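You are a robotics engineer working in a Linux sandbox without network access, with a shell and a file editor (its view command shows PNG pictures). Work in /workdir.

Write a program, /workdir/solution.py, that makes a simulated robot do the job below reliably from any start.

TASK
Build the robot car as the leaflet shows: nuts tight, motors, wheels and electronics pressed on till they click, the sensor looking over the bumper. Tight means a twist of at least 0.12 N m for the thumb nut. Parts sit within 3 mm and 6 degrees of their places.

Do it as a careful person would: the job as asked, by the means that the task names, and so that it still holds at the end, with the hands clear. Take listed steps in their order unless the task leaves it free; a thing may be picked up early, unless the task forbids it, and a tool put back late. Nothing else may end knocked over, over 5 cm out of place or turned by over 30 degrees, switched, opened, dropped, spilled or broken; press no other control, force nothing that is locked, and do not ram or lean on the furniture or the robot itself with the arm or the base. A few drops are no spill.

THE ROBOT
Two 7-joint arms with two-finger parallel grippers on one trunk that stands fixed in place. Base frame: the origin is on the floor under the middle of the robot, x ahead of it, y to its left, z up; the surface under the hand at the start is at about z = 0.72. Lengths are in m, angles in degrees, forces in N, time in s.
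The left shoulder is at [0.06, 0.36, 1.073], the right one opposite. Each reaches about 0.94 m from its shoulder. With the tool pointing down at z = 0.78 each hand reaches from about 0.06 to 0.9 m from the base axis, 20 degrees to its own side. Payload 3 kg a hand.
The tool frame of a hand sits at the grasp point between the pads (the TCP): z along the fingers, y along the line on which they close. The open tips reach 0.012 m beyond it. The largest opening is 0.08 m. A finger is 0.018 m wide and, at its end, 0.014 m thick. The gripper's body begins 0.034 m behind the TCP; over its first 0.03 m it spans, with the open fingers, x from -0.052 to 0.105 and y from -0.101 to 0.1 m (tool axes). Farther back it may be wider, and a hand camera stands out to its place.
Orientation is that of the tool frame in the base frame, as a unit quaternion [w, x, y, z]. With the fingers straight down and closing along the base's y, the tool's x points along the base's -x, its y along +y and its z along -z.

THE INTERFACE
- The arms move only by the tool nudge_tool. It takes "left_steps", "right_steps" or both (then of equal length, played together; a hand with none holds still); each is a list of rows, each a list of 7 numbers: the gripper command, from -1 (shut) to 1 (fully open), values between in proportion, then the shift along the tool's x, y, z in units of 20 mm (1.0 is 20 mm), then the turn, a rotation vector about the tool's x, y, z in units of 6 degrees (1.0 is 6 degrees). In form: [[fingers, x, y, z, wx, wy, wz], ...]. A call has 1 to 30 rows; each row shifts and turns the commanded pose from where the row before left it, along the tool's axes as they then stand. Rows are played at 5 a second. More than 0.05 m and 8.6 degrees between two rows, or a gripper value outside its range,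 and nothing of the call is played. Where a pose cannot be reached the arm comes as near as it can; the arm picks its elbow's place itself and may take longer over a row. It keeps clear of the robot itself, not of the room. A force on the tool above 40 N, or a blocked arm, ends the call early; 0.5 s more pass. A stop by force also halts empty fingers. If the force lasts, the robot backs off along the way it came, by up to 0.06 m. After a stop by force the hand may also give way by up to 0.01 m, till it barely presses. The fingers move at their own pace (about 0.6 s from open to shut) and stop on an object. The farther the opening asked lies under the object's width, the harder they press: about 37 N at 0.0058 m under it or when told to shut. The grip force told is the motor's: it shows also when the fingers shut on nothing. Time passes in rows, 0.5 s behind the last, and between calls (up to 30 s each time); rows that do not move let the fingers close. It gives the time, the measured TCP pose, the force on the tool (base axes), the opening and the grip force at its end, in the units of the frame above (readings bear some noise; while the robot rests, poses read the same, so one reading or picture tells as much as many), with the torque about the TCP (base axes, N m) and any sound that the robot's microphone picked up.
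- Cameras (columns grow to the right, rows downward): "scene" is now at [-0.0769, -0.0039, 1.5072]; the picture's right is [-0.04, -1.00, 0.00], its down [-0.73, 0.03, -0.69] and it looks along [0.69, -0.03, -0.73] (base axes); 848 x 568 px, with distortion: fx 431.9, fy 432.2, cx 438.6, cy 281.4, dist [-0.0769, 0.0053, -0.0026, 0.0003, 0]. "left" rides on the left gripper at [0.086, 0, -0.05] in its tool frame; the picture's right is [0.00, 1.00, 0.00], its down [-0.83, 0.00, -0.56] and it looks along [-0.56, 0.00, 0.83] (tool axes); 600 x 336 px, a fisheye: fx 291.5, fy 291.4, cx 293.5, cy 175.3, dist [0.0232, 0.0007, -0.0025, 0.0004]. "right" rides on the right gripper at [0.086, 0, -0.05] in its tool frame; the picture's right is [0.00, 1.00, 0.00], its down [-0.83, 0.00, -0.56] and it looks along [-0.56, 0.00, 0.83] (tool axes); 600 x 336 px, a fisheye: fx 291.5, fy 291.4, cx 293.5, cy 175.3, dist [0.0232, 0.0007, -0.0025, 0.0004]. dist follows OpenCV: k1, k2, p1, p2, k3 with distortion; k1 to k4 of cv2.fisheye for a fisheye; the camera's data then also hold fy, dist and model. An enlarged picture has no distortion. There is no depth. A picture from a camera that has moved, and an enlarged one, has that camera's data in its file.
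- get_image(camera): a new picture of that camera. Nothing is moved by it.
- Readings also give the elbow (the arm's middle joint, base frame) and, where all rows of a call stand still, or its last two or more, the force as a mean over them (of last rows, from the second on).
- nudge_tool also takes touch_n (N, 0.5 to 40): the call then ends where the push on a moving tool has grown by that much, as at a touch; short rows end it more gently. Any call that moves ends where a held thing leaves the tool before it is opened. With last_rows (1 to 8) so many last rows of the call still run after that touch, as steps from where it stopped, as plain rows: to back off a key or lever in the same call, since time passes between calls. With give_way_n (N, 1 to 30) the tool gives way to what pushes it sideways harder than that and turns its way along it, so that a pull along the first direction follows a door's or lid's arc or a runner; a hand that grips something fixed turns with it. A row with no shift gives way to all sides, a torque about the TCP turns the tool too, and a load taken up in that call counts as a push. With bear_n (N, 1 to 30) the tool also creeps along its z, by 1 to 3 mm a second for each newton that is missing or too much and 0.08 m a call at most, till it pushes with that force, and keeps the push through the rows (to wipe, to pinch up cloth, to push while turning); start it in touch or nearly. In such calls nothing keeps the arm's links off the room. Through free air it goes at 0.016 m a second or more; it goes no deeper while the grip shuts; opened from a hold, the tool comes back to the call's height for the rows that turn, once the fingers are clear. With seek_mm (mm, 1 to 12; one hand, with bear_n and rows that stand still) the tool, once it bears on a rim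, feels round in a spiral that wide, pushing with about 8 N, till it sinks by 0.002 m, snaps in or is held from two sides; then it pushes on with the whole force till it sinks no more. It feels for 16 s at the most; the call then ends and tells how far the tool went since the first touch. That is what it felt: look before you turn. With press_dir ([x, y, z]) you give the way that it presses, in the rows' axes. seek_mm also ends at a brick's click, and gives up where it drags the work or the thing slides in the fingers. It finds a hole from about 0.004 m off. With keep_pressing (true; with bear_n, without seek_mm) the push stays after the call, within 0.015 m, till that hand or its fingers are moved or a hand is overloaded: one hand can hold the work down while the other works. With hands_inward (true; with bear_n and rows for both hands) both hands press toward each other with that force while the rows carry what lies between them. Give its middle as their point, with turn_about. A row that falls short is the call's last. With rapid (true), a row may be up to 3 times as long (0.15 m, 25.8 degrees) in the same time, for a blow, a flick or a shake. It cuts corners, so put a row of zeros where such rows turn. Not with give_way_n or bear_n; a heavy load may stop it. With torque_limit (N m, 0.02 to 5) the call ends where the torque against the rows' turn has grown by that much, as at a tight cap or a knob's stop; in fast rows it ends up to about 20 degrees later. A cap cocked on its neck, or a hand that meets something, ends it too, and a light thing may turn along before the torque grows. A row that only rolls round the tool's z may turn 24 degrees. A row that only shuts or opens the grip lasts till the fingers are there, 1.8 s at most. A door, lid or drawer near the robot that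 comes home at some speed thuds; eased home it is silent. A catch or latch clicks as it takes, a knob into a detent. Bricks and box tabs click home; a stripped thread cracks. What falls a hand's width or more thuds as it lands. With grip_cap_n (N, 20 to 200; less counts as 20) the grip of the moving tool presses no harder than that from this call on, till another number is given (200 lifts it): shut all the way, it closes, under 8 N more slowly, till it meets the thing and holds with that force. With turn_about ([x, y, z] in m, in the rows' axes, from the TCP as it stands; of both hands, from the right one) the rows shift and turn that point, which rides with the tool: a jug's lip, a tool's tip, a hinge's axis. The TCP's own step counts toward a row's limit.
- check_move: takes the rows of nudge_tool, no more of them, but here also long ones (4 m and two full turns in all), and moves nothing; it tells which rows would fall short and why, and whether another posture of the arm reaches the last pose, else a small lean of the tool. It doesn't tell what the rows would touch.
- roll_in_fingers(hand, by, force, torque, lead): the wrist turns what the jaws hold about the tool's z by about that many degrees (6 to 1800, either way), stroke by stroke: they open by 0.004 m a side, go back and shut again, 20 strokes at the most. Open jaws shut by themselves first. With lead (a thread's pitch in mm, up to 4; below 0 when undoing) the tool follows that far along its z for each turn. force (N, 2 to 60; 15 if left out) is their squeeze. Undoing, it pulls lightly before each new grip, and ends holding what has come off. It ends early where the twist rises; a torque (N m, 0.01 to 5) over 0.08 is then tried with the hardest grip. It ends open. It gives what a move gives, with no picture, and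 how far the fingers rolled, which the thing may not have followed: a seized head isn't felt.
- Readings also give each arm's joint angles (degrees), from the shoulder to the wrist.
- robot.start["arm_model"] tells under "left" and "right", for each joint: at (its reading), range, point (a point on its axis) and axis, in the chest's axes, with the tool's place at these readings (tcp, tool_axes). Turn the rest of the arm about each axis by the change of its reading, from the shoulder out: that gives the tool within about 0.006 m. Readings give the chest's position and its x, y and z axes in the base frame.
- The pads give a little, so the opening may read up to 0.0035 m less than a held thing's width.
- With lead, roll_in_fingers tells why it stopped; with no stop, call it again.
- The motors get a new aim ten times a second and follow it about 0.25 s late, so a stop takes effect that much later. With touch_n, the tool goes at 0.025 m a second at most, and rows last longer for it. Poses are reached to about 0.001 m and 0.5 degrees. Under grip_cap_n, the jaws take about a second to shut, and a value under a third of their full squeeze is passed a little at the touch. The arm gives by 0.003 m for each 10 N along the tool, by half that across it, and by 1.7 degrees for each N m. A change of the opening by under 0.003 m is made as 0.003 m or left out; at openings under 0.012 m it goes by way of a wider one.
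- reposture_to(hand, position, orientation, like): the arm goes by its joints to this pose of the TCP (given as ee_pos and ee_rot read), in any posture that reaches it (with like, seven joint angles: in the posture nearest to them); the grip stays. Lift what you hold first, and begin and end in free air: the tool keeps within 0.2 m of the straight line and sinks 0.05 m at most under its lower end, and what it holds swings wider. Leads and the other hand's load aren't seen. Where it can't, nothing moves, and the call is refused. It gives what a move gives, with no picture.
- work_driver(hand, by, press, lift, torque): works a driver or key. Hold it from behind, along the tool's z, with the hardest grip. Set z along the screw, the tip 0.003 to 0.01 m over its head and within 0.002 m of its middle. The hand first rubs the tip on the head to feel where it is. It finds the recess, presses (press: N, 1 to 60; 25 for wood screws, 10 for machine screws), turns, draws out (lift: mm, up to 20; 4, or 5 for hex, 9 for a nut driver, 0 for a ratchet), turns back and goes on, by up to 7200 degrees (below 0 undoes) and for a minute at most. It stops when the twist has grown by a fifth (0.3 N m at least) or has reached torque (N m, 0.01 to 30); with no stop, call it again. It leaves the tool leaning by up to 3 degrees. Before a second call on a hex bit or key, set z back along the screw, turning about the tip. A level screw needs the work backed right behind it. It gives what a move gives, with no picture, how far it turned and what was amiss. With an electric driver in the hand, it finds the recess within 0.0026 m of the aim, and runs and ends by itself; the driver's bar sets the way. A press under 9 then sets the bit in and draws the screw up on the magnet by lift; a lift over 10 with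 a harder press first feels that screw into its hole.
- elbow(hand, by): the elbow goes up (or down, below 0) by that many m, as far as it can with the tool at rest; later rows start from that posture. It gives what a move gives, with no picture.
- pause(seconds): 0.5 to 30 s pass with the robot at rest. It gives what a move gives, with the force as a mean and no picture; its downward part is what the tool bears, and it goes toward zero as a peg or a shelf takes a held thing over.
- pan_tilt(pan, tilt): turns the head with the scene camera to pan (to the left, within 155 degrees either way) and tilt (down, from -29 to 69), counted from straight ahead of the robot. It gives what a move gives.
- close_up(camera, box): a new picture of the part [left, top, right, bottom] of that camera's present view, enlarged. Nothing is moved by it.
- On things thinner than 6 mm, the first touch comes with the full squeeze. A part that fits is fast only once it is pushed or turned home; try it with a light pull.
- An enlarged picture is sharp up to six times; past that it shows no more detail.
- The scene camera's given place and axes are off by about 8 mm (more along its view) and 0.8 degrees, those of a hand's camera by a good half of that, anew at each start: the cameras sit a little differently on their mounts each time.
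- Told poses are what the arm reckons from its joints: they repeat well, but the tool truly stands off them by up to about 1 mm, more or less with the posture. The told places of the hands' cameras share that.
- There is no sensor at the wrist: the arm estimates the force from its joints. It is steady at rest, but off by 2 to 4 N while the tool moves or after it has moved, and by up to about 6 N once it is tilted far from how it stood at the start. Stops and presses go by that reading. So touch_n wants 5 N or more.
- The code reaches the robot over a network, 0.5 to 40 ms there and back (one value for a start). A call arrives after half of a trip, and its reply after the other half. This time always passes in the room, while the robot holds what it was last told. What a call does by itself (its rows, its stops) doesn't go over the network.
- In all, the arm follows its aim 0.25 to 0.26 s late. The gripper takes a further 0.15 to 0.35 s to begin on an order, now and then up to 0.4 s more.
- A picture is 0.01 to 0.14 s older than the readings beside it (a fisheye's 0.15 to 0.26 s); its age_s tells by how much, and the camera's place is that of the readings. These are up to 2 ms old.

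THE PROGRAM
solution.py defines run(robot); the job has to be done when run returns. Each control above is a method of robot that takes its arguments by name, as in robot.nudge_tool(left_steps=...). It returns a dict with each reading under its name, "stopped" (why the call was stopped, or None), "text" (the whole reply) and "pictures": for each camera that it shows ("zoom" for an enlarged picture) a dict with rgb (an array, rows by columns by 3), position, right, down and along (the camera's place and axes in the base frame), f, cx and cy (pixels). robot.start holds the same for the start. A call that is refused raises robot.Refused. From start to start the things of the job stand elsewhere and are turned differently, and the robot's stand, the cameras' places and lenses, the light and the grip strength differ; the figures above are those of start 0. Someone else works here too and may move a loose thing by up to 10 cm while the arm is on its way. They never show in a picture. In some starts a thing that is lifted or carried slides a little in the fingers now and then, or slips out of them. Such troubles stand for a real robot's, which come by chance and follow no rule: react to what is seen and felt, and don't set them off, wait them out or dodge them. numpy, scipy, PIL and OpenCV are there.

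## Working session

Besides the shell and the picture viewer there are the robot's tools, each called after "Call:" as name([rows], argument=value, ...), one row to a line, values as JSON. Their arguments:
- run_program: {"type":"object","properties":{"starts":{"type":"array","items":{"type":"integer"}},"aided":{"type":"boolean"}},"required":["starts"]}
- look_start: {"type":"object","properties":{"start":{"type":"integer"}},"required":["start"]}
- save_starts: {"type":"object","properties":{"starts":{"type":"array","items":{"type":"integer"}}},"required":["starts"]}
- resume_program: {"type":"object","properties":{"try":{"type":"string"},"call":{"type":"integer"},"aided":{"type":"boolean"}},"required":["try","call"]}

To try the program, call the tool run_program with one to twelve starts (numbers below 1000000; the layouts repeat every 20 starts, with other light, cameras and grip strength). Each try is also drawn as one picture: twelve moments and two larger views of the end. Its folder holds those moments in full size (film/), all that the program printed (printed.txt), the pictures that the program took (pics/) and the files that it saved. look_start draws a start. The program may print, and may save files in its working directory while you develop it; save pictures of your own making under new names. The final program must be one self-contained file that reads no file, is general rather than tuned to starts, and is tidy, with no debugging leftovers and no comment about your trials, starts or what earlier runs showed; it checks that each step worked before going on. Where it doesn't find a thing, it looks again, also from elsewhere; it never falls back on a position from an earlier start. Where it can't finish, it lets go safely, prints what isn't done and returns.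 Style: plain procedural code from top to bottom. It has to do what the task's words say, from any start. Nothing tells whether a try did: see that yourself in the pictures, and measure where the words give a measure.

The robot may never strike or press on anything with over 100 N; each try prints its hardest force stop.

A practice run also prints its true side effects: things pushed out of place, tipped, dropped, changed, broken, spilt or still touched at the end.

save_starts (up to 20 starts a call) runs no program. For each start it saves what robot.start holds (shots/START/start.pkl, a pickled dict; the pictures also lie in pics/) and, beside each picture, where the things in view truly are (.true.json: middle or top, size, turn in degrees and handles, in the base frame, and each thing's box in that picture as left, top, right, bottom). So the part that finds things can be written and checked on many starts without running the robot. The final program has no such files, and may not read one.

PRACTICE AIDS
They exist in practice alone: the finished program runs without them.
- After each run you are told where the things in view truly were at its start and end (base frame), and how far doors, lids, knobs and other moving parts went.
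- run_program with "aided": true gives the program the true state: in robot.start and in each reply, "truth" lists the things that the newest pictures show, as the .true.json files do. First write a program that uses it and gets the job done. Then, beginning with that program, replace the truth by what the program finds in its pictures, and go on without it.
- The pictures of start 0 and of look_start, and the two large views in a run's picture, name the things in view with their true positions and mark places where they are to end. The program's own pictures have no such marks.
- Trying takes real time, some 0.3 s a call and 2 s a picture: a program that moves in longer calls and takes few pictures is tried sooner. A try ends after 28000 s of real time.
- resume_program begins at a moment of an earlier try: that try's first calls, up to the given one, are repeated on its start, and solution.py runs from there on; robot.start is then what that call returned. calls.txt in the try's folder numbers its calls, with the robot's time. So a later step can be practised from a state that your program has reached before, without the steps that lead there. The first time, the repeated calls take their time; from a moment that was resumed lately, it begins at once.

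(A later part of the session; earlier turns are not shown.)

```bash
cd /workdir; ls; ls src dev; wc -l src/*.py dev/*.py; cat dev/mk.sh; cat dev/l.sh
```

```text
dev
pics
runs
shots
solution.py
src
start0
dev:
cal1.py
cal2.py
cal2b.pkl
cal3.pkl
cal3.py
e2.py
e3.py
e4.py
e5.py
e6.py
fitparts.py
l.sh
lib0.py
m8.py
meas.py
mk.sh
refit.py
sheet.py
tv.py
vis.py
z_cal.py
z_dev.py

src:
a_shapes.py
a_zparts.py
b_vision.py
c_robot.py
d_find.py
e_plan.py
f_handle.py
g_run.py
   277 src/a_shapes.py
    61 src/a_zparts.py
   194 src/b_vision.py
   159 src/c_robot.py
   192 src/d_find.py
    77 src/e_plan.py
   192 src/f_handle.py
    51 src/g_run.py
    25 dev/cal1.py
    76 dev/cal2.py
     9 dev/cal3.py
    33 dev/e2.py
    41 dev/e3.py
    41 dev/e4.py
    22 dev/e5.py
    24 dev/e6.py
    80 dev/fitparts.py
    70 dev/lib0.py
    10 dev/m8.py
    67 dev/meas.py
    16 dev/refit.py
    13 dev/sheet.py
    52 dev/tv.py
   152 dev/vis.py
    26 dev/z_cal.py
    91 dev/z_dev.py
  2051 total
#!/bin/bash
# usage: mk.sh 'python statements appended'
cd /workdir; cat src/[a-y]_*.py dev/z_dev.py > solution.py; echo "$1" >> solution.py; python -c "exec(open('solution.py').read())"
#!/bin/bash
cd /workdir; grep -v "'touch_n': 9.*g0" ${2:-$(ls -d runs/* | tail -1)}/log.txt | sed 's/ M\[[^]]*\]//; s/  */ /g; s/\[ /[/g; s/ \]/]/g; s/nudge //' | cut -c1-${1:-150}
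```

```bash
cd /workdir; cat src/a_shapes.py src/a_zparts.py
```

```text
"""Builds the robot car of the leaflet.

Every part is a small model of convex pieces. The head camera finds the parts by colour and outline, the hand cameras
measure them by fitting the models' edges, and a planner picks a grip that can be reached and touches nothing else.
Lengths are in mm and angles in degrees; a pose is a 4 x 4 matrix. In each part's own axes z is up and -x is the
car's front.
"""
import itertools

import cv2
import numpy as np
from numpy.linalg import inv, norm
from scipy.optimize import least_squares
from scipy.spatial import ConvexHull
from scipy.spatial.transform import Rotation

HANDS = ("left", "right")
SIDE = {"left": 1, "right": -1}
UP = np.array([0.0, 0.0, 1.0])
MAT = (-205, 125, -310, 310)  # its edges in the chassis' x and y
LEAFLET_FOOT = 156.0  # the least x of the leaflet, which leans back behind the mat
PLATE_OVER_MAT = 28.0
MAT_OVER_TABLE = 20.0
CLEARANCE = 110.0  # the height over the chassis at which the hands travel

# What is known of the robot and the table at present; filled by run().
now = {}


class Trouble(Exception):
    """A step did not go as it should."""


# ---------------------------------------------------------------- poses

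def frame(shift=(0, 0, 0), turn=(0, 0, 0)):
    pose = np.eye(4)
    pose[:3, :3] = Rotation.from_rotvec(turn, degrees=True).as_matrix()
    pose[:3, 3] = shift
    return pose


def about(axis, angle):
    return frame(turn=np.eye(3)["xyz".index(axis)] * angle)


def apply(pose, points):
    return np.asarray(points, float) @ pose[:3, :3].T + pose[:3, 3]


def turn_of(pose):
    return Rotation.from_matrix(pose[:3, :3]).as_rotvec(degrees=True)


def placed(pose, position):
    pose = pose.copy()
    pose[:3, 3] = position
    return pose


def stepped(pose, step):
    """The pose shifted by step[:3] and turned by step[3:] about its own origin, both in the outer axes."""
    return placed(frame(turn=step[3:]) @ pose, pose[:3, 3] + step[:3])


def step_between(start, end):
    return np.r_[end[:3, 3] - start[:3, 3], turn_of(end @ inv(start))]


def levelled(pose, height):
    """The pose upright and at that height."""
    return frame(np.r_[pose[:2, 3], height], UP * np.degrees(np.arctan2(pose[1, 0], pose[0, 0])))


def lifted(pose, height):
    return frame(UP * height) @ pose


DOWN = about("y", 180)


# ---------------------------------------------------------------- shapes

def outline(u0, u1, v0, v1, radius=0.0):
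    if not radius:
        return np.array([[u0, v0], [u1, v0], [u1, v1], [u0, v1]], float)
    corners = ((u1 - radius, v1 - radius), (u0 + radius, v1 - radius), (u0 + radius, v0 + radius),
               (u1 - radius, v0 + radius))
    angles = [np.radians(np.linspace(0, 90, 6) + 90 * k) for k in range(4)]
    return np.vstack([corner + radius * np.c_[np.cos(a), np.sin(a)] for corner, a in zip(corners, angles)])


def circle(u, v, radius):
    angles = np.linspace(0, 2 * np.pi, 32 if radius > 4 else 16, endpoint=False)
    return np.c_[u + radius * np.cos(angles), v + radius * np.sin(angles)]


def level(flat, height, axis=2):
    return np.insert(np.asarray(flat, float), axis, height, axis=1)


def prism(flat, low, high, axis=2):
    return np.r_[level(flat, low, axis), level(flat, high, axis)]


def box(x0, x1, y0, y1, z0, z1, radius=0.0):
    return prism(outline(x0, x1, y0, y1, radius), z0, z1)


def rod(u, v, profile, axis=2):
    return np.vstack([level(circle(u, v, radius), height, axis) for height, radius in profile])


def pocket(x0, x1, y0, y1, z0, z1):
    """Four walls with a lead-in at the top."""
    walls = []
    for axis, ends, span in ((1, (x0, x1), (y0, y1)), (0, (y0, y1), (x0, x1))):
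        for end, inward in zip(ends, (1, -1)):
            section = [(end, z0), (end + 2 * inward, z0), (end + 2 * inward, z1 - 2.5), (end + 0.8 * inward, z1),
                       (end, z1)]
            walls.append(("soft", prism(section, *span, axis)))
    return walls


def mark(flat, height, axis=2, facing=1):
    return "mark", level(flat, height, axis), np.eye(3)[axis] * facing


def build(pieces):
    """Edges and solids of a shape. A 'hard' piece shows its creases, a 'soft' one only its silhouette, a 'plain' one
    shows nothing and only hides, and a 'mark' is a flat outline."""
    edges, solids, corners, wires = [], [], [], []
    for style, points, *facing in pieces:
        if style == "mark":
            edges += [(*a, *b, *facing[0], *facing[0], 1) for a, b in zip(points, np.roll(points, -1, 0))]
            wires.append(points)
            continue
        hull = ConvexHull(points)
        planes = hull.equations
        solids.append(np.unique(planes.round(5), axis=0))
        corners.append(points[hull.vertices])
        for face, k in itertools.product(range(len(planes)), range(3)):
            other = hull.neighbors[face, k]
            bend = planes[face, :3] @ planes[other, :3]
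            if other > face and bend < 0.99995:
                a, b = points[np.delete(hull.simplices[face], k)]
                wires.append(np.linspace(a, b, int(norm(b - a) / 4) + 2))
                if style != "plain":
                    edges.append((*a, *b, *planes[face, :3], *planes[other, :3], style == "hard" and bend < 0.6))
    edges = np.array(edges, float).reshape(-1, 13)
    points = np.unique(np.vstack(wires).round(2), axis=0)
    middle = (points.min(0) + points.max(0)) / 2
    return dict(a=edges[:, :3], b=edges[:, 3:6], faces=(edges[:, 6:9], edges[:, 9:12]), crease=edges[:, 12] > 0,
                solids=solids, corners=corners, points=points, middle=middle,
                radius=norm(points - middle, axis=1).max())


STUDS = [(x, y) for x in (78, -66) for y in (19, -19)]
STUD_TOP = 37.4


def chassis_shape():
    pieces = [("hard", box(-96, 96, -50, 50, -3.5, 0, 8.3)), mark(circle(-60, 0, 2.7), 0), mark(circle(36, 0, 2.7), 0)]
    pieces += pocket(-53, -10.7, -36.7, 36.7, 0, 5.5)
    for x, y in STUDS:
        pieces += [("soft", rod(x, y, [(27.5, 2.5), (35.65, 2.5), (STUD_TOP, 1.4)])),
                   ("plain", rod(x, y, [(0, 2.3), (27.5, 2.3)])), mark(circle(x, y, 1.4), STUD_TOP + 0.01)]
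    for y in (38, -38):
        pieces += pocket(14.5, 81, y - 11.85, y + 11.85, 0, 5.6) + [mark(outline(24, 60, y - 7.5, y + 7.5), 0)]
    pieces += [("soft", rod(-88, y, [(0, 2.45), (6.8, 2.45), (8.8, 1.45)])) for y in (32, -32)]
    return build(pieces)


def motor_shape(side):
    def can(x0, x1, radius, half):
        angles = np.linspace(-1, 1, 7) * np.arcsin(half / radius)
        arc = radius * np.c_[np.sin(angles), np.cos(angles)]
        return "soft", prism(np.r_[arc, -arc] + (0, 11.1), x0, x1, 0)

    shaft = [(side * y, radius) for y, radius in ((13.3, 2.75), (20.8, 2.75), (22.6, 1.75))]
    return build([("soft", prism(outline(-30.5, 5.9, 0, 22.2, 2.6), -9.45, 9.45, 1)),
                  can(5.9, 17.6, 11.1, 8.76), can(17.6, 30.75, 10, 7.74),
                  ("soft", rod(-19.5, 11.1, [(side * 9.45, 4.2), (side * 13.3, 4.2)], 1)),
                  ("soft", rod(-19.5, 11.1, shaft, 1)), mark(outline(-14, -1, -9.45, 9.45), 22.3)]
                 + [mark(outline(-14, -1, 3, 22.2), 9.55 * s, 1, s) for s in (1, -1)])


def wheel_shape():
    """The hub's bore is on the side of -y."""
    half = [(12.25, 29.7), (11.75, 30.75), (7.95, 32.6)]
    return build([("soft", rod(0, 0, half + [(0, 33.1)] + [(-y, r) for y, r in half], 1))]
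                 + [mark(circle(0, 0, radius), 12.8 * s, 1, s) for radius in (24.8, 22.9) for s in (1, -1)])


def battery_shape():
    rings = [level(outline(-18.7 + k, 18.7 - k, k, 19.3 - k, 9.6 - k), y, 1)
             for y, k in ((-33.9, 1.2), (-32.7, 0), (32.7, 0), (33.9, 1.2))]
    return build([("soft", np.vstack(rings)), mark(outline(-8.5, 8.5, -22, 22), 19.35)])


def deck_shape():
    pieces = [("hard", box(-84, 84, -28, 28, 0, 3.4, 6))] + pocket(-48.8, -22.2, -8.42, 8.42, 3.4, 10)
    for s in (1, -1):
        pieces += [("soft", box(-55, 55, s * 25.7, s * 28, 3.4, 9.4))]
        pieces += [mark(circle(x, s * 19, 2.83), 3.4) for x in (-72, 72)]
        for x in (0, 52):
            pieces += [("hard", rod(x, s * 19, [(3.4, 2.95), (12.25, 2.95)])),
                       ("soft", rod(x, s * 19, [(12.25, 1.47), (15.7, 1.47), (17.2, 0.7)]))]
    return build(pieces)


def servo_shape():
    return build([("hard", box(-11.3, 11.3, -5.9, 5.9, 0, 22.1)), ("hard", box(-16, 16, -5.9, 5.9, 15.1, 17.5)),
                  ("hard", rod(-5.5, 0, [(22.1, 5.9), (26, 5.9)])), ("soft", rod(1.45, 0, [(22.1, 2.8), (26, 2.8)])),
                  ("soft", rod(-5.5, 0, [(26, 2.43), (30, 2.43), (31.2, 1.63)]))])


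def board_shape():
    return build([("hard", box(-30, 30, -24, 24, 0, 1.6, 3)), ("soft", box(-19.3, 19.3, 19.3, 23.75, 1.6, 10)),
                  ("soft", box(-14.25, 14.25, -23.75, -19.3, 1.6, 10)), ("soft", box(22.8, 30.15, -4.4, 4.4, 1.6, 4.8)),
                  mark(outline(-3, 9, -6, 6), 2.9), mark(circle(14, -11, 2.4), 7.6)]
                 + [mark(circle(x, y, 1.75), 1.6) for x in (26, -26) for y in (19, -19)])


def shield_shape():
    return build([("hard", box(-26, 26, -24, 24, 8.2, 9.86, 2.5)), ("soft", box(-17.7, 17.7, 20.2, 22.7, 9.86, 16.2)),
                  ("soft", box(-12.6, 12.6, -22.7, -20.2, 9.86, 16.2)), ("hard", box(-24.9, -16.9, -21, 21, 9.86, 18.9)),
                  ("soft", box(-5, 13, -10, 10, 9.86, 18.7)), ("plain", box(-17, 17, 21.1, 21.8, 0, 8.2)),
                  ("plain", box(-12, 12, -21.8, -21.1, 0, 8.2))]
                 + [mark(circle(-20.9, y, 1.9), 19) for y in np.arange(-17.5, 18, 7)])


def sensor_shape():
    pieces = [("hard", box(-10, 10.2, -13, 13, 1, 6.3, 3)), ("plain", box(-9, 9, -12, 12, 0, 1)),
              ("hard", box(-0.25, 1.1, -22.2, 22.2, 8.3, 28.9)),
              ("hard", prism(outline(-23.4, 23.4, 7.8, 29.6, 1), 1.1, 4.9, 0))]
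    for y in (13, -13):
        pieces += [("soft", rod(y, 18.6, [(-12.2, 8), (-0.25, 8)], 0)), mark(circle(y, 18.6, 6.4), -12.21, 0, -1)]
    return build(pieces)


def spacer_shape():
    return build([("soft", rod(0, 0, [(0, 5.95), (0.3, 6.1), (25.7, 6.1), (26, 5.95)]))]
                 + [mark(circle(0, 0, radius), z) for radius, z in ((5.95, 26), (3.65, 26), (2.65, 25.2))])


def nut_shape():
    return build([("hard", rod(0, 0, [(1.6, 8.75), (10.6, 8.75)])), ("plain", rod(0, 0, [(0, 4.5), (1.6, 4.5)])),
                  mark(circle(0, 0, 2.65), 10.6)])


def finger_shape():
    """The finger on the side of +y, with its pad at y = 0."""
    return build([("plain", box(-9, 9, 0, 14.2, -6.1, 12)), ("plain", box(-10.5, 10.5, 11, 26, -34, -22)),
                  ("plain", np.r_[level(outline(-9, 9, 8.5, 14.2), -6.1), level(outline(-10.5, 10.5, 18, 26), -22)])])


def pads_shape(width):
    """The edges of both fingertips that the hand's camera sees."""
    lines = np.array([[(8.75, 9.4, -4.5), (8.75, 9.4, 8)], [(8.75, 2, 9.08), (8.75, 13, 9.08)],
                      [(8.75, 2, -6.09), (8.75, 8, -6.09)], [(-8.75, 1.5, -6.09), (-8.75, 7, -6.09)],
                      [(8.75, 14.22, -3.5), (8.75, 14.22, 7)]]) + (0, width / 2, 0)
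    return build([("mark", line * (1, s, 1), (1, 0, 0)) for line in lines for s in (1, -1)])


SHAPES = {
    "chassis": chassis_shape(), "red motor": motor_shape(1), "blue motor": motor_shape(-1), "wheel": wheel_shape(),
    "bumper": build([("hard", box(-6.5, 6.5, -45.9, 45.9, 0, 13.8, 5.2))]
                    + [mark(circle(0, y, 2.94), 13.8) for y in (32, -32)]),
    "battery": battery_shape(), "spacer": spacer_shape(), "deck": deck_shape(),
    "nut": nut_shape(), "servo": servo_shape(), "board": board_shape(), "shield": shield_shape(),
    "sensor": sensor_shape(), "finger": finger_shape(),
    "palm": build([("plain", box(-25, 25, -101, 101, -110, -34)), ("plain", box(-52, -25, -18, 18, -85, -42)),
                   ("plain", box(25, 106, -15, 15, -95, -45)), ("plain", box(-50, 50, -50, 50, -230, -110))]),
    "cradle": build([("plain", box(-26, 26, -20, 20, -33, -18))]),
    "block": build([("plain", box(-22, 22, -17, 17, -7.4, 0))]), "peg": build([("plain", rod(0, 0, [(0, 2), (15, 2)]))]),
}


# ---------------------------------------------------------------- the kit

def across(width, tip, x=0.0):
    """Grips that close along the part's y, as (x of the pads, height of the fingertips, facing, width)."""
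    return [(x, tip, facing, width) for facing in (0, 180)]


def along(width, tip, x=0.0):
    return [(x, tip, facing, width) for facing in (90, -90)]


def all_round(width, tip):
    return [(0.0, tip, facing, width) for facing in range(0, 360, 15)]


# colour, share: the colour that covers at least that share of the part in a picture; band: a second colour.
# period: the turn about the upright after which it looks the same. stands: the height of its origin over the mat.
# lead: how far it goes from where it first meets the car to its seat. rests: how far short of the seat it stays under
# a light push. clicks: it is pressed from there till it clicks. holder: what it waits in or on.
MOTOR = dict(colour="yellow", share=0.25, period=360, stands=0, lead=5.6, rests=1.5, clicks=True,
             grips=along(61.2, 7) + across(18.9, 7) + across(18.9, 14, -5))
PARTS = {
    "chassis": dict(period=360),
    "deck": dict(colour="white", share=0.5, period=360, stands=0, grips=across(56, 1.2), lead=11.4, rests=0),
    "wheel": dict(colour="black", share=0.5, period=180, stands=33, grips=along(66, -7), lead=10, rests=1.5, clicks=True,
                  holder="cradle"),
    "battery": dict(colour="blue", share=0.3, period=180, stands=0, grips=along(37.4, 7) + across(67.8, 7), lead=5.5,
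                    rests=0),
    "board": dict(colour="green", share=0.2, period=360, stands=7.4, grips=across(48, -0.5), lead=5, rests=1.5,
                  clicks=True, holder="block"),
    "shield": dict(colour="purple", share=0.08, period=360, stands=0, grips=across(45.4, 10.8), lead=5.5, rests=1.3,
                   clicks=True),
    "bumper": dict(colour="black", share=0.6, period=180, stands=0, grips=along(13, 2.5), lead=8.8, rests=0),
    "red motor": dict(MOTOR, band="red"),
    "blue motor": dict(MOTOR, band="blue"),
    "servo": dict(colour="blue", share=0.4, period=360, stands=0, grips=across(11.8, 9), lead=6.6, rests=1.5,
                  clicks=True),
    "sensor": dict(colour="white", share=0.1, period=360, stands=0, grips=across(46.8, 12, 2), lead=5, rests=1.2,
                   clicks=True),
    "spacer": dict(colour="black", share=0.6, period=1, stands=0, grips=all_round(12.2, 12), lead=STUD_TOP, rests=0,
                   holder="peg"),
    "nut": dict(colour="brass", share=0.25, period=1, stands=0, grips=all_round(17.7, 3), lead=8, rests=5.5),
}
COUNT = {"wheel": 2, "spacer": 4, "nut": 4}

PITCH = 0.8
TIGHT = 0.22  # N m; well over the twist asked for, since the arm only estimates it
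SWING = 36  # the fingers keep off the deck's rails and posts within this turn either way from a nut's seat

# The leaflet's steps: the part, what it goes on, and its seat there.
STEPS = [
    ("red motor", "chassis", frame((47.75, 38, 0))), ("blue motor", "chassis", frame((47.75, -38, 0))),
    ("wheel", "red motor", frame((-19.5, 25.6, 11.1))), ("wheel", "blue motor", frame((-19.5, -25.6, 11.1), UP * 180)),
    ("bumper", "chassis", frame((-88, 0, 0))), ("battery", "chassis", frame((-31.85, 0, 0))),
    *[("spacer", "chassis", frame((x, y, 0))) for x, y in STUDS], ("deck", "chassis", frame((6, 0, 26))),
    *[("nut", "chassis", frame((x, y, 29.4), UP * np.copysign(5.5, y))) for x, y in STUDS],
    ("servo", "deck", frame((-35.5, 0, 3.4))), ("board", "deck", frame((26, 0, 12.25))),
    ("shield", "board", frame((0, 0, 4.55))), ("sensor", "servo", frame((-5.5, 0, 26))),
]
```

```bash
cd /workdir; cat src/b_vision.py src/c_robot.py
```

```text
# ---------------------------------------------------------------- fitting shapes to pictures

def camera_pose(picture):
    axes = np.c_[picture["right"], picture["down"], picture["along"]]
    return frame(np.array(picture["position"]) * 1000, Rotation.from_matrix(axes).as_rotvec(degrees=True))


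def view_of(picture, told, mount):
    """A picture made ready for fitting. 'told' is the camera's pose as the robot gives it, 'eye' the corrected one."""
    image = cv2.GaussianBlur(np.sqrt(picture["rgb"].astype(np.float32) / 255 + 0.01) * 255, (0, 0), 0.7)
    return dict(told=told, eye=told @ mount, f=picture["f"], rgb=picture["rgb"], image=image,
                centre=np.array([picture["cx"], picture["cy"]]), blockers=[])


def project(view, points):
    seen = apply(inv(view["eye"]), points)
    return view["centre"] + view["f"] * seen[..., :2] / np.maximum(seen[..., 2:], 1)


def ray_point(view, pixel, height):
    """Where the ray of that pixel meets the level plane at that height."""
    ray = view["eye"][:3, :3] @ np.r_[(pixel - view["centre"]) / view["f"], 1]
    return view["eye"][:3, 3] + ray * (height - view["eye"][2, 3]) / ray[2]


def pixel_size(view, shape, pose):
    return max(apply(inv(view["eye"]) @ pose, shape["middle"])[2], 30) / view["f"]


def hidden(shape, eye, points, grow):
    rays = points - eye
    length = norm(rays, axis=1)
    result = np.zeros(len(points), bool)
    off_axis = norm(np.cross(rays, shape["middle"] - eye), axis=1) / length
    near = np.nonzero(off_axis < shape["radius"] + 2)[0]
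    for planes in shape["solids"] if len(near) else ():
        slope = rays[near] @ planes[:, :3].T + 1e-9
        hit = -(planes[:, :3] @ eye + planes[:, 3] - grow) / slope
        enter, leave = np.where(slope < 0, hit, -np.inf).max(1), np.where(slope > 0, hit, np.inf).min(1)
        result[near] |= (enter < leave) & (enter * length[near] < length[near] - 0.25) & (leave > 0)
    return result


def visible_edges(view, shape, pose, gap=4.0):
    """Points on the edges that the view should show: where they are, their pixels and the edges' normals there."""
    eye = apply(inv(pose), view["eye"][:3, 3])
    first, second = (((eye - shape["a"]) * face).sum(1) > 0 for face in shape["faces"])
    shown = (first != second) | (first & second & shape["crease"])
    a, b = shape["a"][shown], shape["b"][shown]
    span = project(view, apply(pose, b)) - project(view, apply(pose, a))
    lengths = np.clip(norm(span, axis=1), 1e-6, 2000)
    ends = np.r_[0, np.cumsum(lengths)]
    stops = np.arange(gap / 2, ends[-1], gap)
    edge = np.searchsorted(ends, stops) - 1
    local = a[edge] + (b - a)[edge] * ((stops - ends[edge]) / lengths[edge])[:, None]
    points = apply(pose, local)
    pixels = project(view, points)
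    keep = ((pixels > 4) & (pixels < np.array(view["image"].shape[1::-1]) - 5)).all(1)
    raised = local + (shape["faces"][0] * (shape["faces"][0] == shape["faces"][1]).all(1)[:, None])[shown][edge]
    keep[keep] = ~hidden(shape, eye, raised[keep], -0.05)
    for other, where, grow in view["blockers"]:
        back = inv(where)
        keep[keep] = ~hidden(other, apply(back, view["eye"][:3, 3]), apply(back, points[keep]), grow)
    normals = span[edge[keep]][:, ::-1] * (-1, 1)
    return points[keep], pixels[keep], normals / (norm(normals, axis=1)[:, None] + 1e-9)


def nearest_edges(image, pixels, normals, reach):
    """For each point, how far along its normal the picture's best edge lies, and how strong that is."""
    steps = np.arange(-reach - 1.5, reach + 1.51, 0.5)
    profile = 0
    for aside in (-1.5, 0, 1.5):
        at = (pixels + aside * normals[:, ::-1] * (1, -1))[:, None] + steps[None, :, None] * normals[:, None]
        profile += cv2.remap(image, at.astype(np.float32), None, cv2.INTER_LINEAR, borderMode=cv2.BORDER_REPLICATE) / 3
    slope, steps = norm(profile[:, 4:] - profile[:, :-4], axis=2), steps[3:-3]
    before, here, after = slope[:, :-2], slope[:, 1:-1], slope[:, 2:]
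    merit = ((here >= before) & (here > after)) * here / (here + 15) * np.exp(-0.5 * (steps / reach) ** 2)
    best = np.arange(len(pixels)), merit.argmax(1)
    fine = 0.25 * (before - after)[best] / np.minimum((before - 2 * here + after)[best], -1e-6)
    found = merit[best] > 0
    return np.where(found, steps[best[1]] + fine, 0), np.where(found, here[best], 0)


def edge_equations(view, shape, pose, reach):
    """Weighted least-squares rows that tie a small step of the pose to the edges found within reach pixels."""
    points, pixels, normals = visible_edges(view, shape, pose)
    if len(points) < 8:
        return np.zeros((0, 6)), np.zeros(0)
    offsets, strength = nearest_edges(view["image"], pixels, normals, reach)
    seen = apply(inv(view["eye"]), points)
    pull = np.c_[normals, -(normals * seen[:, :2]).sum(1) / seen[:, 2]] * (view["f"] / seen[:, 2:])
    pull = pull @ view["eye"][:3, :3].T
    noise = np.hypot(0.5, 0.15 / pixel_size(view, shape, pose)) * np.sqrt(max(len(points) / 60, 1))
    weight = np.clip(strength / 15, 0, 1) / np.sqrt(1 + (3 * offsets / reach) ** 2) / noise
    return np.c_[pull, np.radians(np.cross(points - pose[:3, 3], pull))] * weight[:, None], offsets * weight


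def fit(views, shape, guess, spread, reach=2.5, start=None):
    """The pose that lays the shape's edges on those of the pictures. It keeps near the guess by spread (three shifts
    and three turns) and looks for edges up to reach mm away."""
    pose = guess if start is None else start
    stiffness = np.diag(1 / np.array(spread, float))
    for distance in np.geomspace(reach, min(reach, 0.5), 7):
        parts = [edge_equations(view, shape, pose, max(distance / pixel_size(view, shape, pose), 2)) for view in views]
        rows = np.vstack([p[0] for p in parts] + [stiffness])
        wanted = np.concatenate([p[1] for p in parts] + [stiffness @ step_between(pose, guess)])
        pose = stepped(pose, np.linalg.lstsq(rows, wanted, rcond=None)[0])
    return pose


def edge_maps(image):
    """How clearly each pixel is an edge, from 0 to 1, for twelve directions of the edge's normal."""
    across, down = (cv2.Sobel(image, cv2.CV_32F, *order, scale=0.25) for order in ((1, 0), (0, 1)))
    xx, xy, yy = (cv2.GaussianBlur((a * b).sum(2), (0, 0), 0.8) for a, b in ((across, across), (across, down),
                                                                             (down, down)))
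    noise = float(np.sqrt(np.median(xx + yy)))
    maps = []
    for angle in np.arange(12) * np.pi / 12:
        c, s = float(np.cos(angle)), float(np.sin(angle))
        along = np.maximum(c * c * xx + 2 * c * s * xy + s * s * yy, 0)
        clear = np.maximum(np.sqrt(along) - 2 * np.sqrt(np.maximum(xx + yy - along, 0)) - 0.5 * noise, 0)
        maps.append(clear / (clear + 2 * noise + 2))
    return np.array(maps)


def direction_bins(normals):
    return np.round(np.arctan2(normals[:, 1], normals[:, 0]) * 12 / np.pi).astype(int) % 12


def shrunk(view, scale):
    """The view at a lower resolution, with its edge maps."""
    scale = min(1.0, 2 ** (np.round(2 * np.log2(scale)) / 2))
    sizes = view.setdefault("sizes", {})
    if scale not in sizes:
        image = cv2.resize(view["image"], None, fx=scale, fy=scale, interpolation=cv2.INTER_AREA)
        sizes[scale] = dict(image=image, maps=edge_maps(image))
    return dict(view, f=view["f"] * scale, centre=(view["centre"] + 0.5) * scale - 0.5, **sizes[scale])


def agreement(view, shape, pose):
    """How well the picture shows the shape at that pose, from 0 to 1."""
    small = shrunk(view, pixel_size(view, shape, pose) / 0.3)
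    _, pixels, normals = visible_edges(small, shape, pose, 2.0)
    column, row = np.round(pixels).astype(int).T
    return small["maps"][direction_bins(normals), row, column].sum() / max(len(pixels), 30)


def search(view, shape, guesses, reach, keep=1):
    """Slides each guessed pose over the picture by up to reach mm; the best few, moved level to where they match."""
    small = shrunk(view, pixel_size(view, shape, guesses[0]) / max(shape["radius"] / 50, 0.5))
    limit = int(reach / pixel_size(small, shape, guesses[0])) + 1
    maps = np.pad(small["maps"], ((0, 0), (limit, limit), (limit, limit)))
    windows = np.lib.stride_tricks.sliding_window_view(maps, (2 * limit + 1,) * 2, (1, 2))
    found = []
    for pose in guesses:
        _, pixels, normals = visible_edges(small, shape, pose)
        column, row = np.round(pixels).astype(int).T
        votes = cv2.GaussianBlur(windows[direction_bins(normals), row, column].sum(0), (0, 0), 0.7)
        shift = np.array(np.unravel_index(votes.argmax(), votes.shape))[::-1] - limit
        middle = apply(pose, shape["middle"])
        moved = ray_point(small, project(small, middle) + shift, middle[2]) - middle
        found.append((votes.max() / (len(pixels) + 10), frame(moved) @ pose))
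    return [pose for _, pose in sorted(found, key=lambda f: -f[0])[:keep]]


def locate(view, shape, guesses, spread, reach, keep=1):
    """The best match near the guesses, as (agreement, pose)."""
    poses = [fit([view], shape, pose, spread) for pose in search(view, shape, guesses, reach, keep)]
    return max(((agreement(view, shape, pose), pose) for pose in poses), key=lambda f: f[0])


def best_fit(views, shape, guess, spread, starts):
    """Of the fits from those starts, the one that agrees best with all views, as (agreement, pose)."""
    found = []
    for pose in starts:
        for reach in (2.5, 1):
            pose = fit(views, shape, placed(guess, np.r_[pose[:2, 3], guess[2, 3]]), spread, reach, pose)
        found.append((np.mean([agreement(view, shape, pose) for view in views]), pose))
    return max(found, key=lambda f: f[0])


def fit_mount(sightings, car, car_spread, mount_spread):
    """The chassis' pose and the camera's error on its mount that explain where each view shows the chassis."""
    sure = [np.linalg.qr(edge_equations(view, SHAPES["chassis"], seen, 2)[0], "r") for view, seen in sightings]

    def misfit(x):
        pose, mount = stepped(car, x[:6]), frame(x[6:9], x[9:])
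        return np.concatenate([weight @ step_between(seen, view["eye"] @ inv(view["told"] @ mount) @ pose)
                               for weight, (view, seen) in zip(sure, sightings)] + [x / np.r_[car_spread, mount_spread]])

    x = least_squares(misfit, least_squares(misfit, np.zeros(12)).x, loss="soft_l1", f_scale=3).x
    return stepped(car, x[:6]), frame(x[6:9], x[9:])


# ---------------------------------------------------------------- moving and taking pictures

def remember(reply):
    """Keeps a reply's readings."""
    for hand in HANDS:
        if hand + "_ee_pos" in reply:
            w, x, y, z = reply[hand + "_ee_rot"]
            turn = Rotation.from_quat([x, y, z, w]).as_rotvec(degrees=True)
            now["tool"][hand] = frame(np.array(reply[hand + "_ee_pos"]) * 1000, turn)
            now["width"][hand] = reply[hand + "_width"] * 1000
            now["force"][hand] = np.array(reply.get(hand + "_mean force", reply[hand + "_ft_force"]))
    now["heard"] += str(reply.get("heard", ""))
    return reply


def call(control, **arguments):
    return remember(getattr(now["robot"], control)(**arguments))


def stretch(hand, pose):
    """The distance from the shoulder to the wrist for this pose of the tool."""
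    arm = apply(pose, (0, 0, -207)) - now["shoulder"][hand]
    along = arm @ pose[:3, 2]
    return np.hypot(np.sqrt(arm @ arm - along ** 2) - 88, along)


def twist(hand, pose):
    """How far the last joint stands from the middle of its range, and the tool's heading counted without wrapping."""
    arm = apply(pose, (0, 0, -207)) - now["shoulder"][hand]
    middle = np.degrees(np.arctan2(arm[1], arm[0])) - 45 * SIDE[hand]
    heading = np.degrees(np.arctan2(-pose[0, 1] - pose[1, 0], pose[1, 1] - pose[0, 0]))
    off = (heading - middle + 180) % 360 - 180
    return off, middle + off


def reachable(hand, pose):
    return 230 < stretch(hand, pose) < 712 and abs(twist(hand, pose)[0]) < 155


def row(opening, step=np.zeros(6)):
    return [float(v) for v in (opening / 40 - 1, *(step[:3] / 20), *(step[3:] / 6))]


def roll(opening, angle):
    return row(opening, np.r_[np.zeros(5), angle])


def held_by(hand):
    return next((thing for thing in now["things"] if thing["on"] == hand), None)


def line(hand, start, goal, pace):
    """Poses along a straight line, with the wrist turning the way that keeps it off its stop."""
    yaw = twist(hand, goal)[1] - twist(hand, start)[1]
    lean = turn_of(about("z", -yaw) @ goal @ inv(start))
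    shift = goal[:3, 3] - start[:3, 3]
    count = int(max(norm(shift) / pace, (abs(yaw) + norm(lean)) / 8)) + 1
    return [placed(about("z", yaw * t) @ frame(turn=lean * t) @ start, start[:3, 3] + shift * t)
            for t in np.arange(1, count + 1) / count]


def play(hand, rows, **options):
    for first in range(0, len(rows), 30):
        reply = call("nudge_tool", **{hand + "_steps": rows[first:first + 30]}, **options)
        thing = held_by(hand)
        if thing is not None and now["width"][hand] < thing["width"] - 4:
            thing.update(on=None, pose=pose_of(thing))
            raise Trouble(f"the {thing['kind']} slipped out of the fingers")
        if reply["stopped"]:
            break
    return reply


def move(hand, *goals, pace=45, rest=2, **options):
    """Goes through the poses in turn and rests for so many rows."""
    poses = [now["tool"][hand]]
    for goal in goals:
        poses += line(hand, poses[-1], goal, pace)
    steps = [step_between(np.eye(4), inv(a) @ b) for a, b in zip(poses, poses[1:])] + [np.zeros(6)] * rest
    return play(hand, [row(now["opening"][hand], step) for step in steps], **options)


def settle(hand, goal):
    """Goes to the pose as exactly as the arm can."""
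    for _ in range(4):
        miss = np.abs(step_between(now["tool"][hand], goal))
        if miss[:3].max() < 0.55 and miss[3:].max() < 0.35:
            break
        move(hand, goal)
    return norm(step_between(now["tool"][hand], goal)[:3]) < 2


def set_opening(hand, opening):
    now["opening"][hand] = min(opening, 80)
    play(hand, [row(now["opening"][hand])] * 3)


def cross(hand, goal):
    """Up over everything on the mat, across, and down to the pose."""
    start, height = now["tool"][hand], now["car"][2, 3] + CLEARANCE
    ends = [lifted(pose, max(height - pose[2, 3], 0)) for pose in (start, goal)]
    far = norm(goal[:2, 3] - start[:2, 3]) > 15 or norm(step_between(start, goal)[3:]) > 10
    reply = move(hand, *ends * int(far), goal)
    if reply["stopped"]:
        raise Trouble(f"the {hand} hand was stopped on its way: {reply['stopped']}")


def park(hand):
    """To the hand's own side, out of the head camera's view."""
    spot = placed(DOWN, now["shoulder"][hand] + (340, 130 * SIDE[hand], -40))
    if norm(now["tool"][hand][:3, 3] - spot[:3, 3]) > 20:
        cross(hand, spot)


def travel(hand, goal):
    for other in HANDS:
        if other != hand:
            park(other)
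    cross(hand, goal)


def fingers(tool, width):
    return [(SHAPES["finger"], tool @ about("z", angle) @ frame((0, width / 2, 0))) for angle in (0, 180)]


def snap(camera, points, margin=8):
    """An enlarged picture of those points."""
    wide = now["wide"][camera]
    eye = camera_pose(wide) if camera == "scene" else now["tool"][camera] @ now["lens"][camera]
    seen = apply(inv(eye @ now["mount"][camera]), points)
    aside = norm(seen[:, :2], axis=1) + 1e-9
    angle = np.minimum(np.arctan2(aside, seen[:, 2]), 1.2)
    radius = angle if wide.get("model") == "fisheye" else np.tan(angle) * (1 + wide["dist"][0] * angle ** 2)
    pixels = (wide["cx"], wide["cy"]) + wide["f"] * seen[:, :2] * (radius / aside)[:, None]
    size, spare = np.array(wide["rgb"].shape[1::-1]), margin * wide["f"] / norm(seen, axis=1).min()
    low, high = np.clip(pixels.min(0) - spare, 0, size), np.clip(pixels.max(0) + spare, 0, size)
    half = np.maximum((high - low) / 2, 45)
    centre = np.clip((low + high) / 2, half, size - half)
    reply = call("close_up", camera=camera, box=[int(v) for v in (*(centre - half), *(centre + half))])
    picture = reply["pictures"]["zoom"]
    return view_of(picture, placed(camera_pose(picture), eye[:3, 3]), now["mount"][camera])


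def look(camera, points, apart=(), margin=8):
    """A picture of those points, with the fingers and the other things noted as what may hide them."""
    view = snap(camera, points, margin)
    view["blockers"] = [(SHAPES[thing["kind"]], pose_of(thing), 0.4) for thing in now["things"]
                        if not any(thing is other for other in apart)]
    if camera in HANDS:
        view["blockers"] += [(*finger, 0.8) for finger in fingers(now["tool"][camera], now["width"][camera])]
    return view


def pose_of(thing):
    """A thing's 'pose' counts from the hand or the thing that it is 'on', or else from the base."""
    on = thing["on"]
    return thing["pose"] if on is None else (now["tool"][on] if on in HANDS else pose_of(on)) @ thing["pose"]
```

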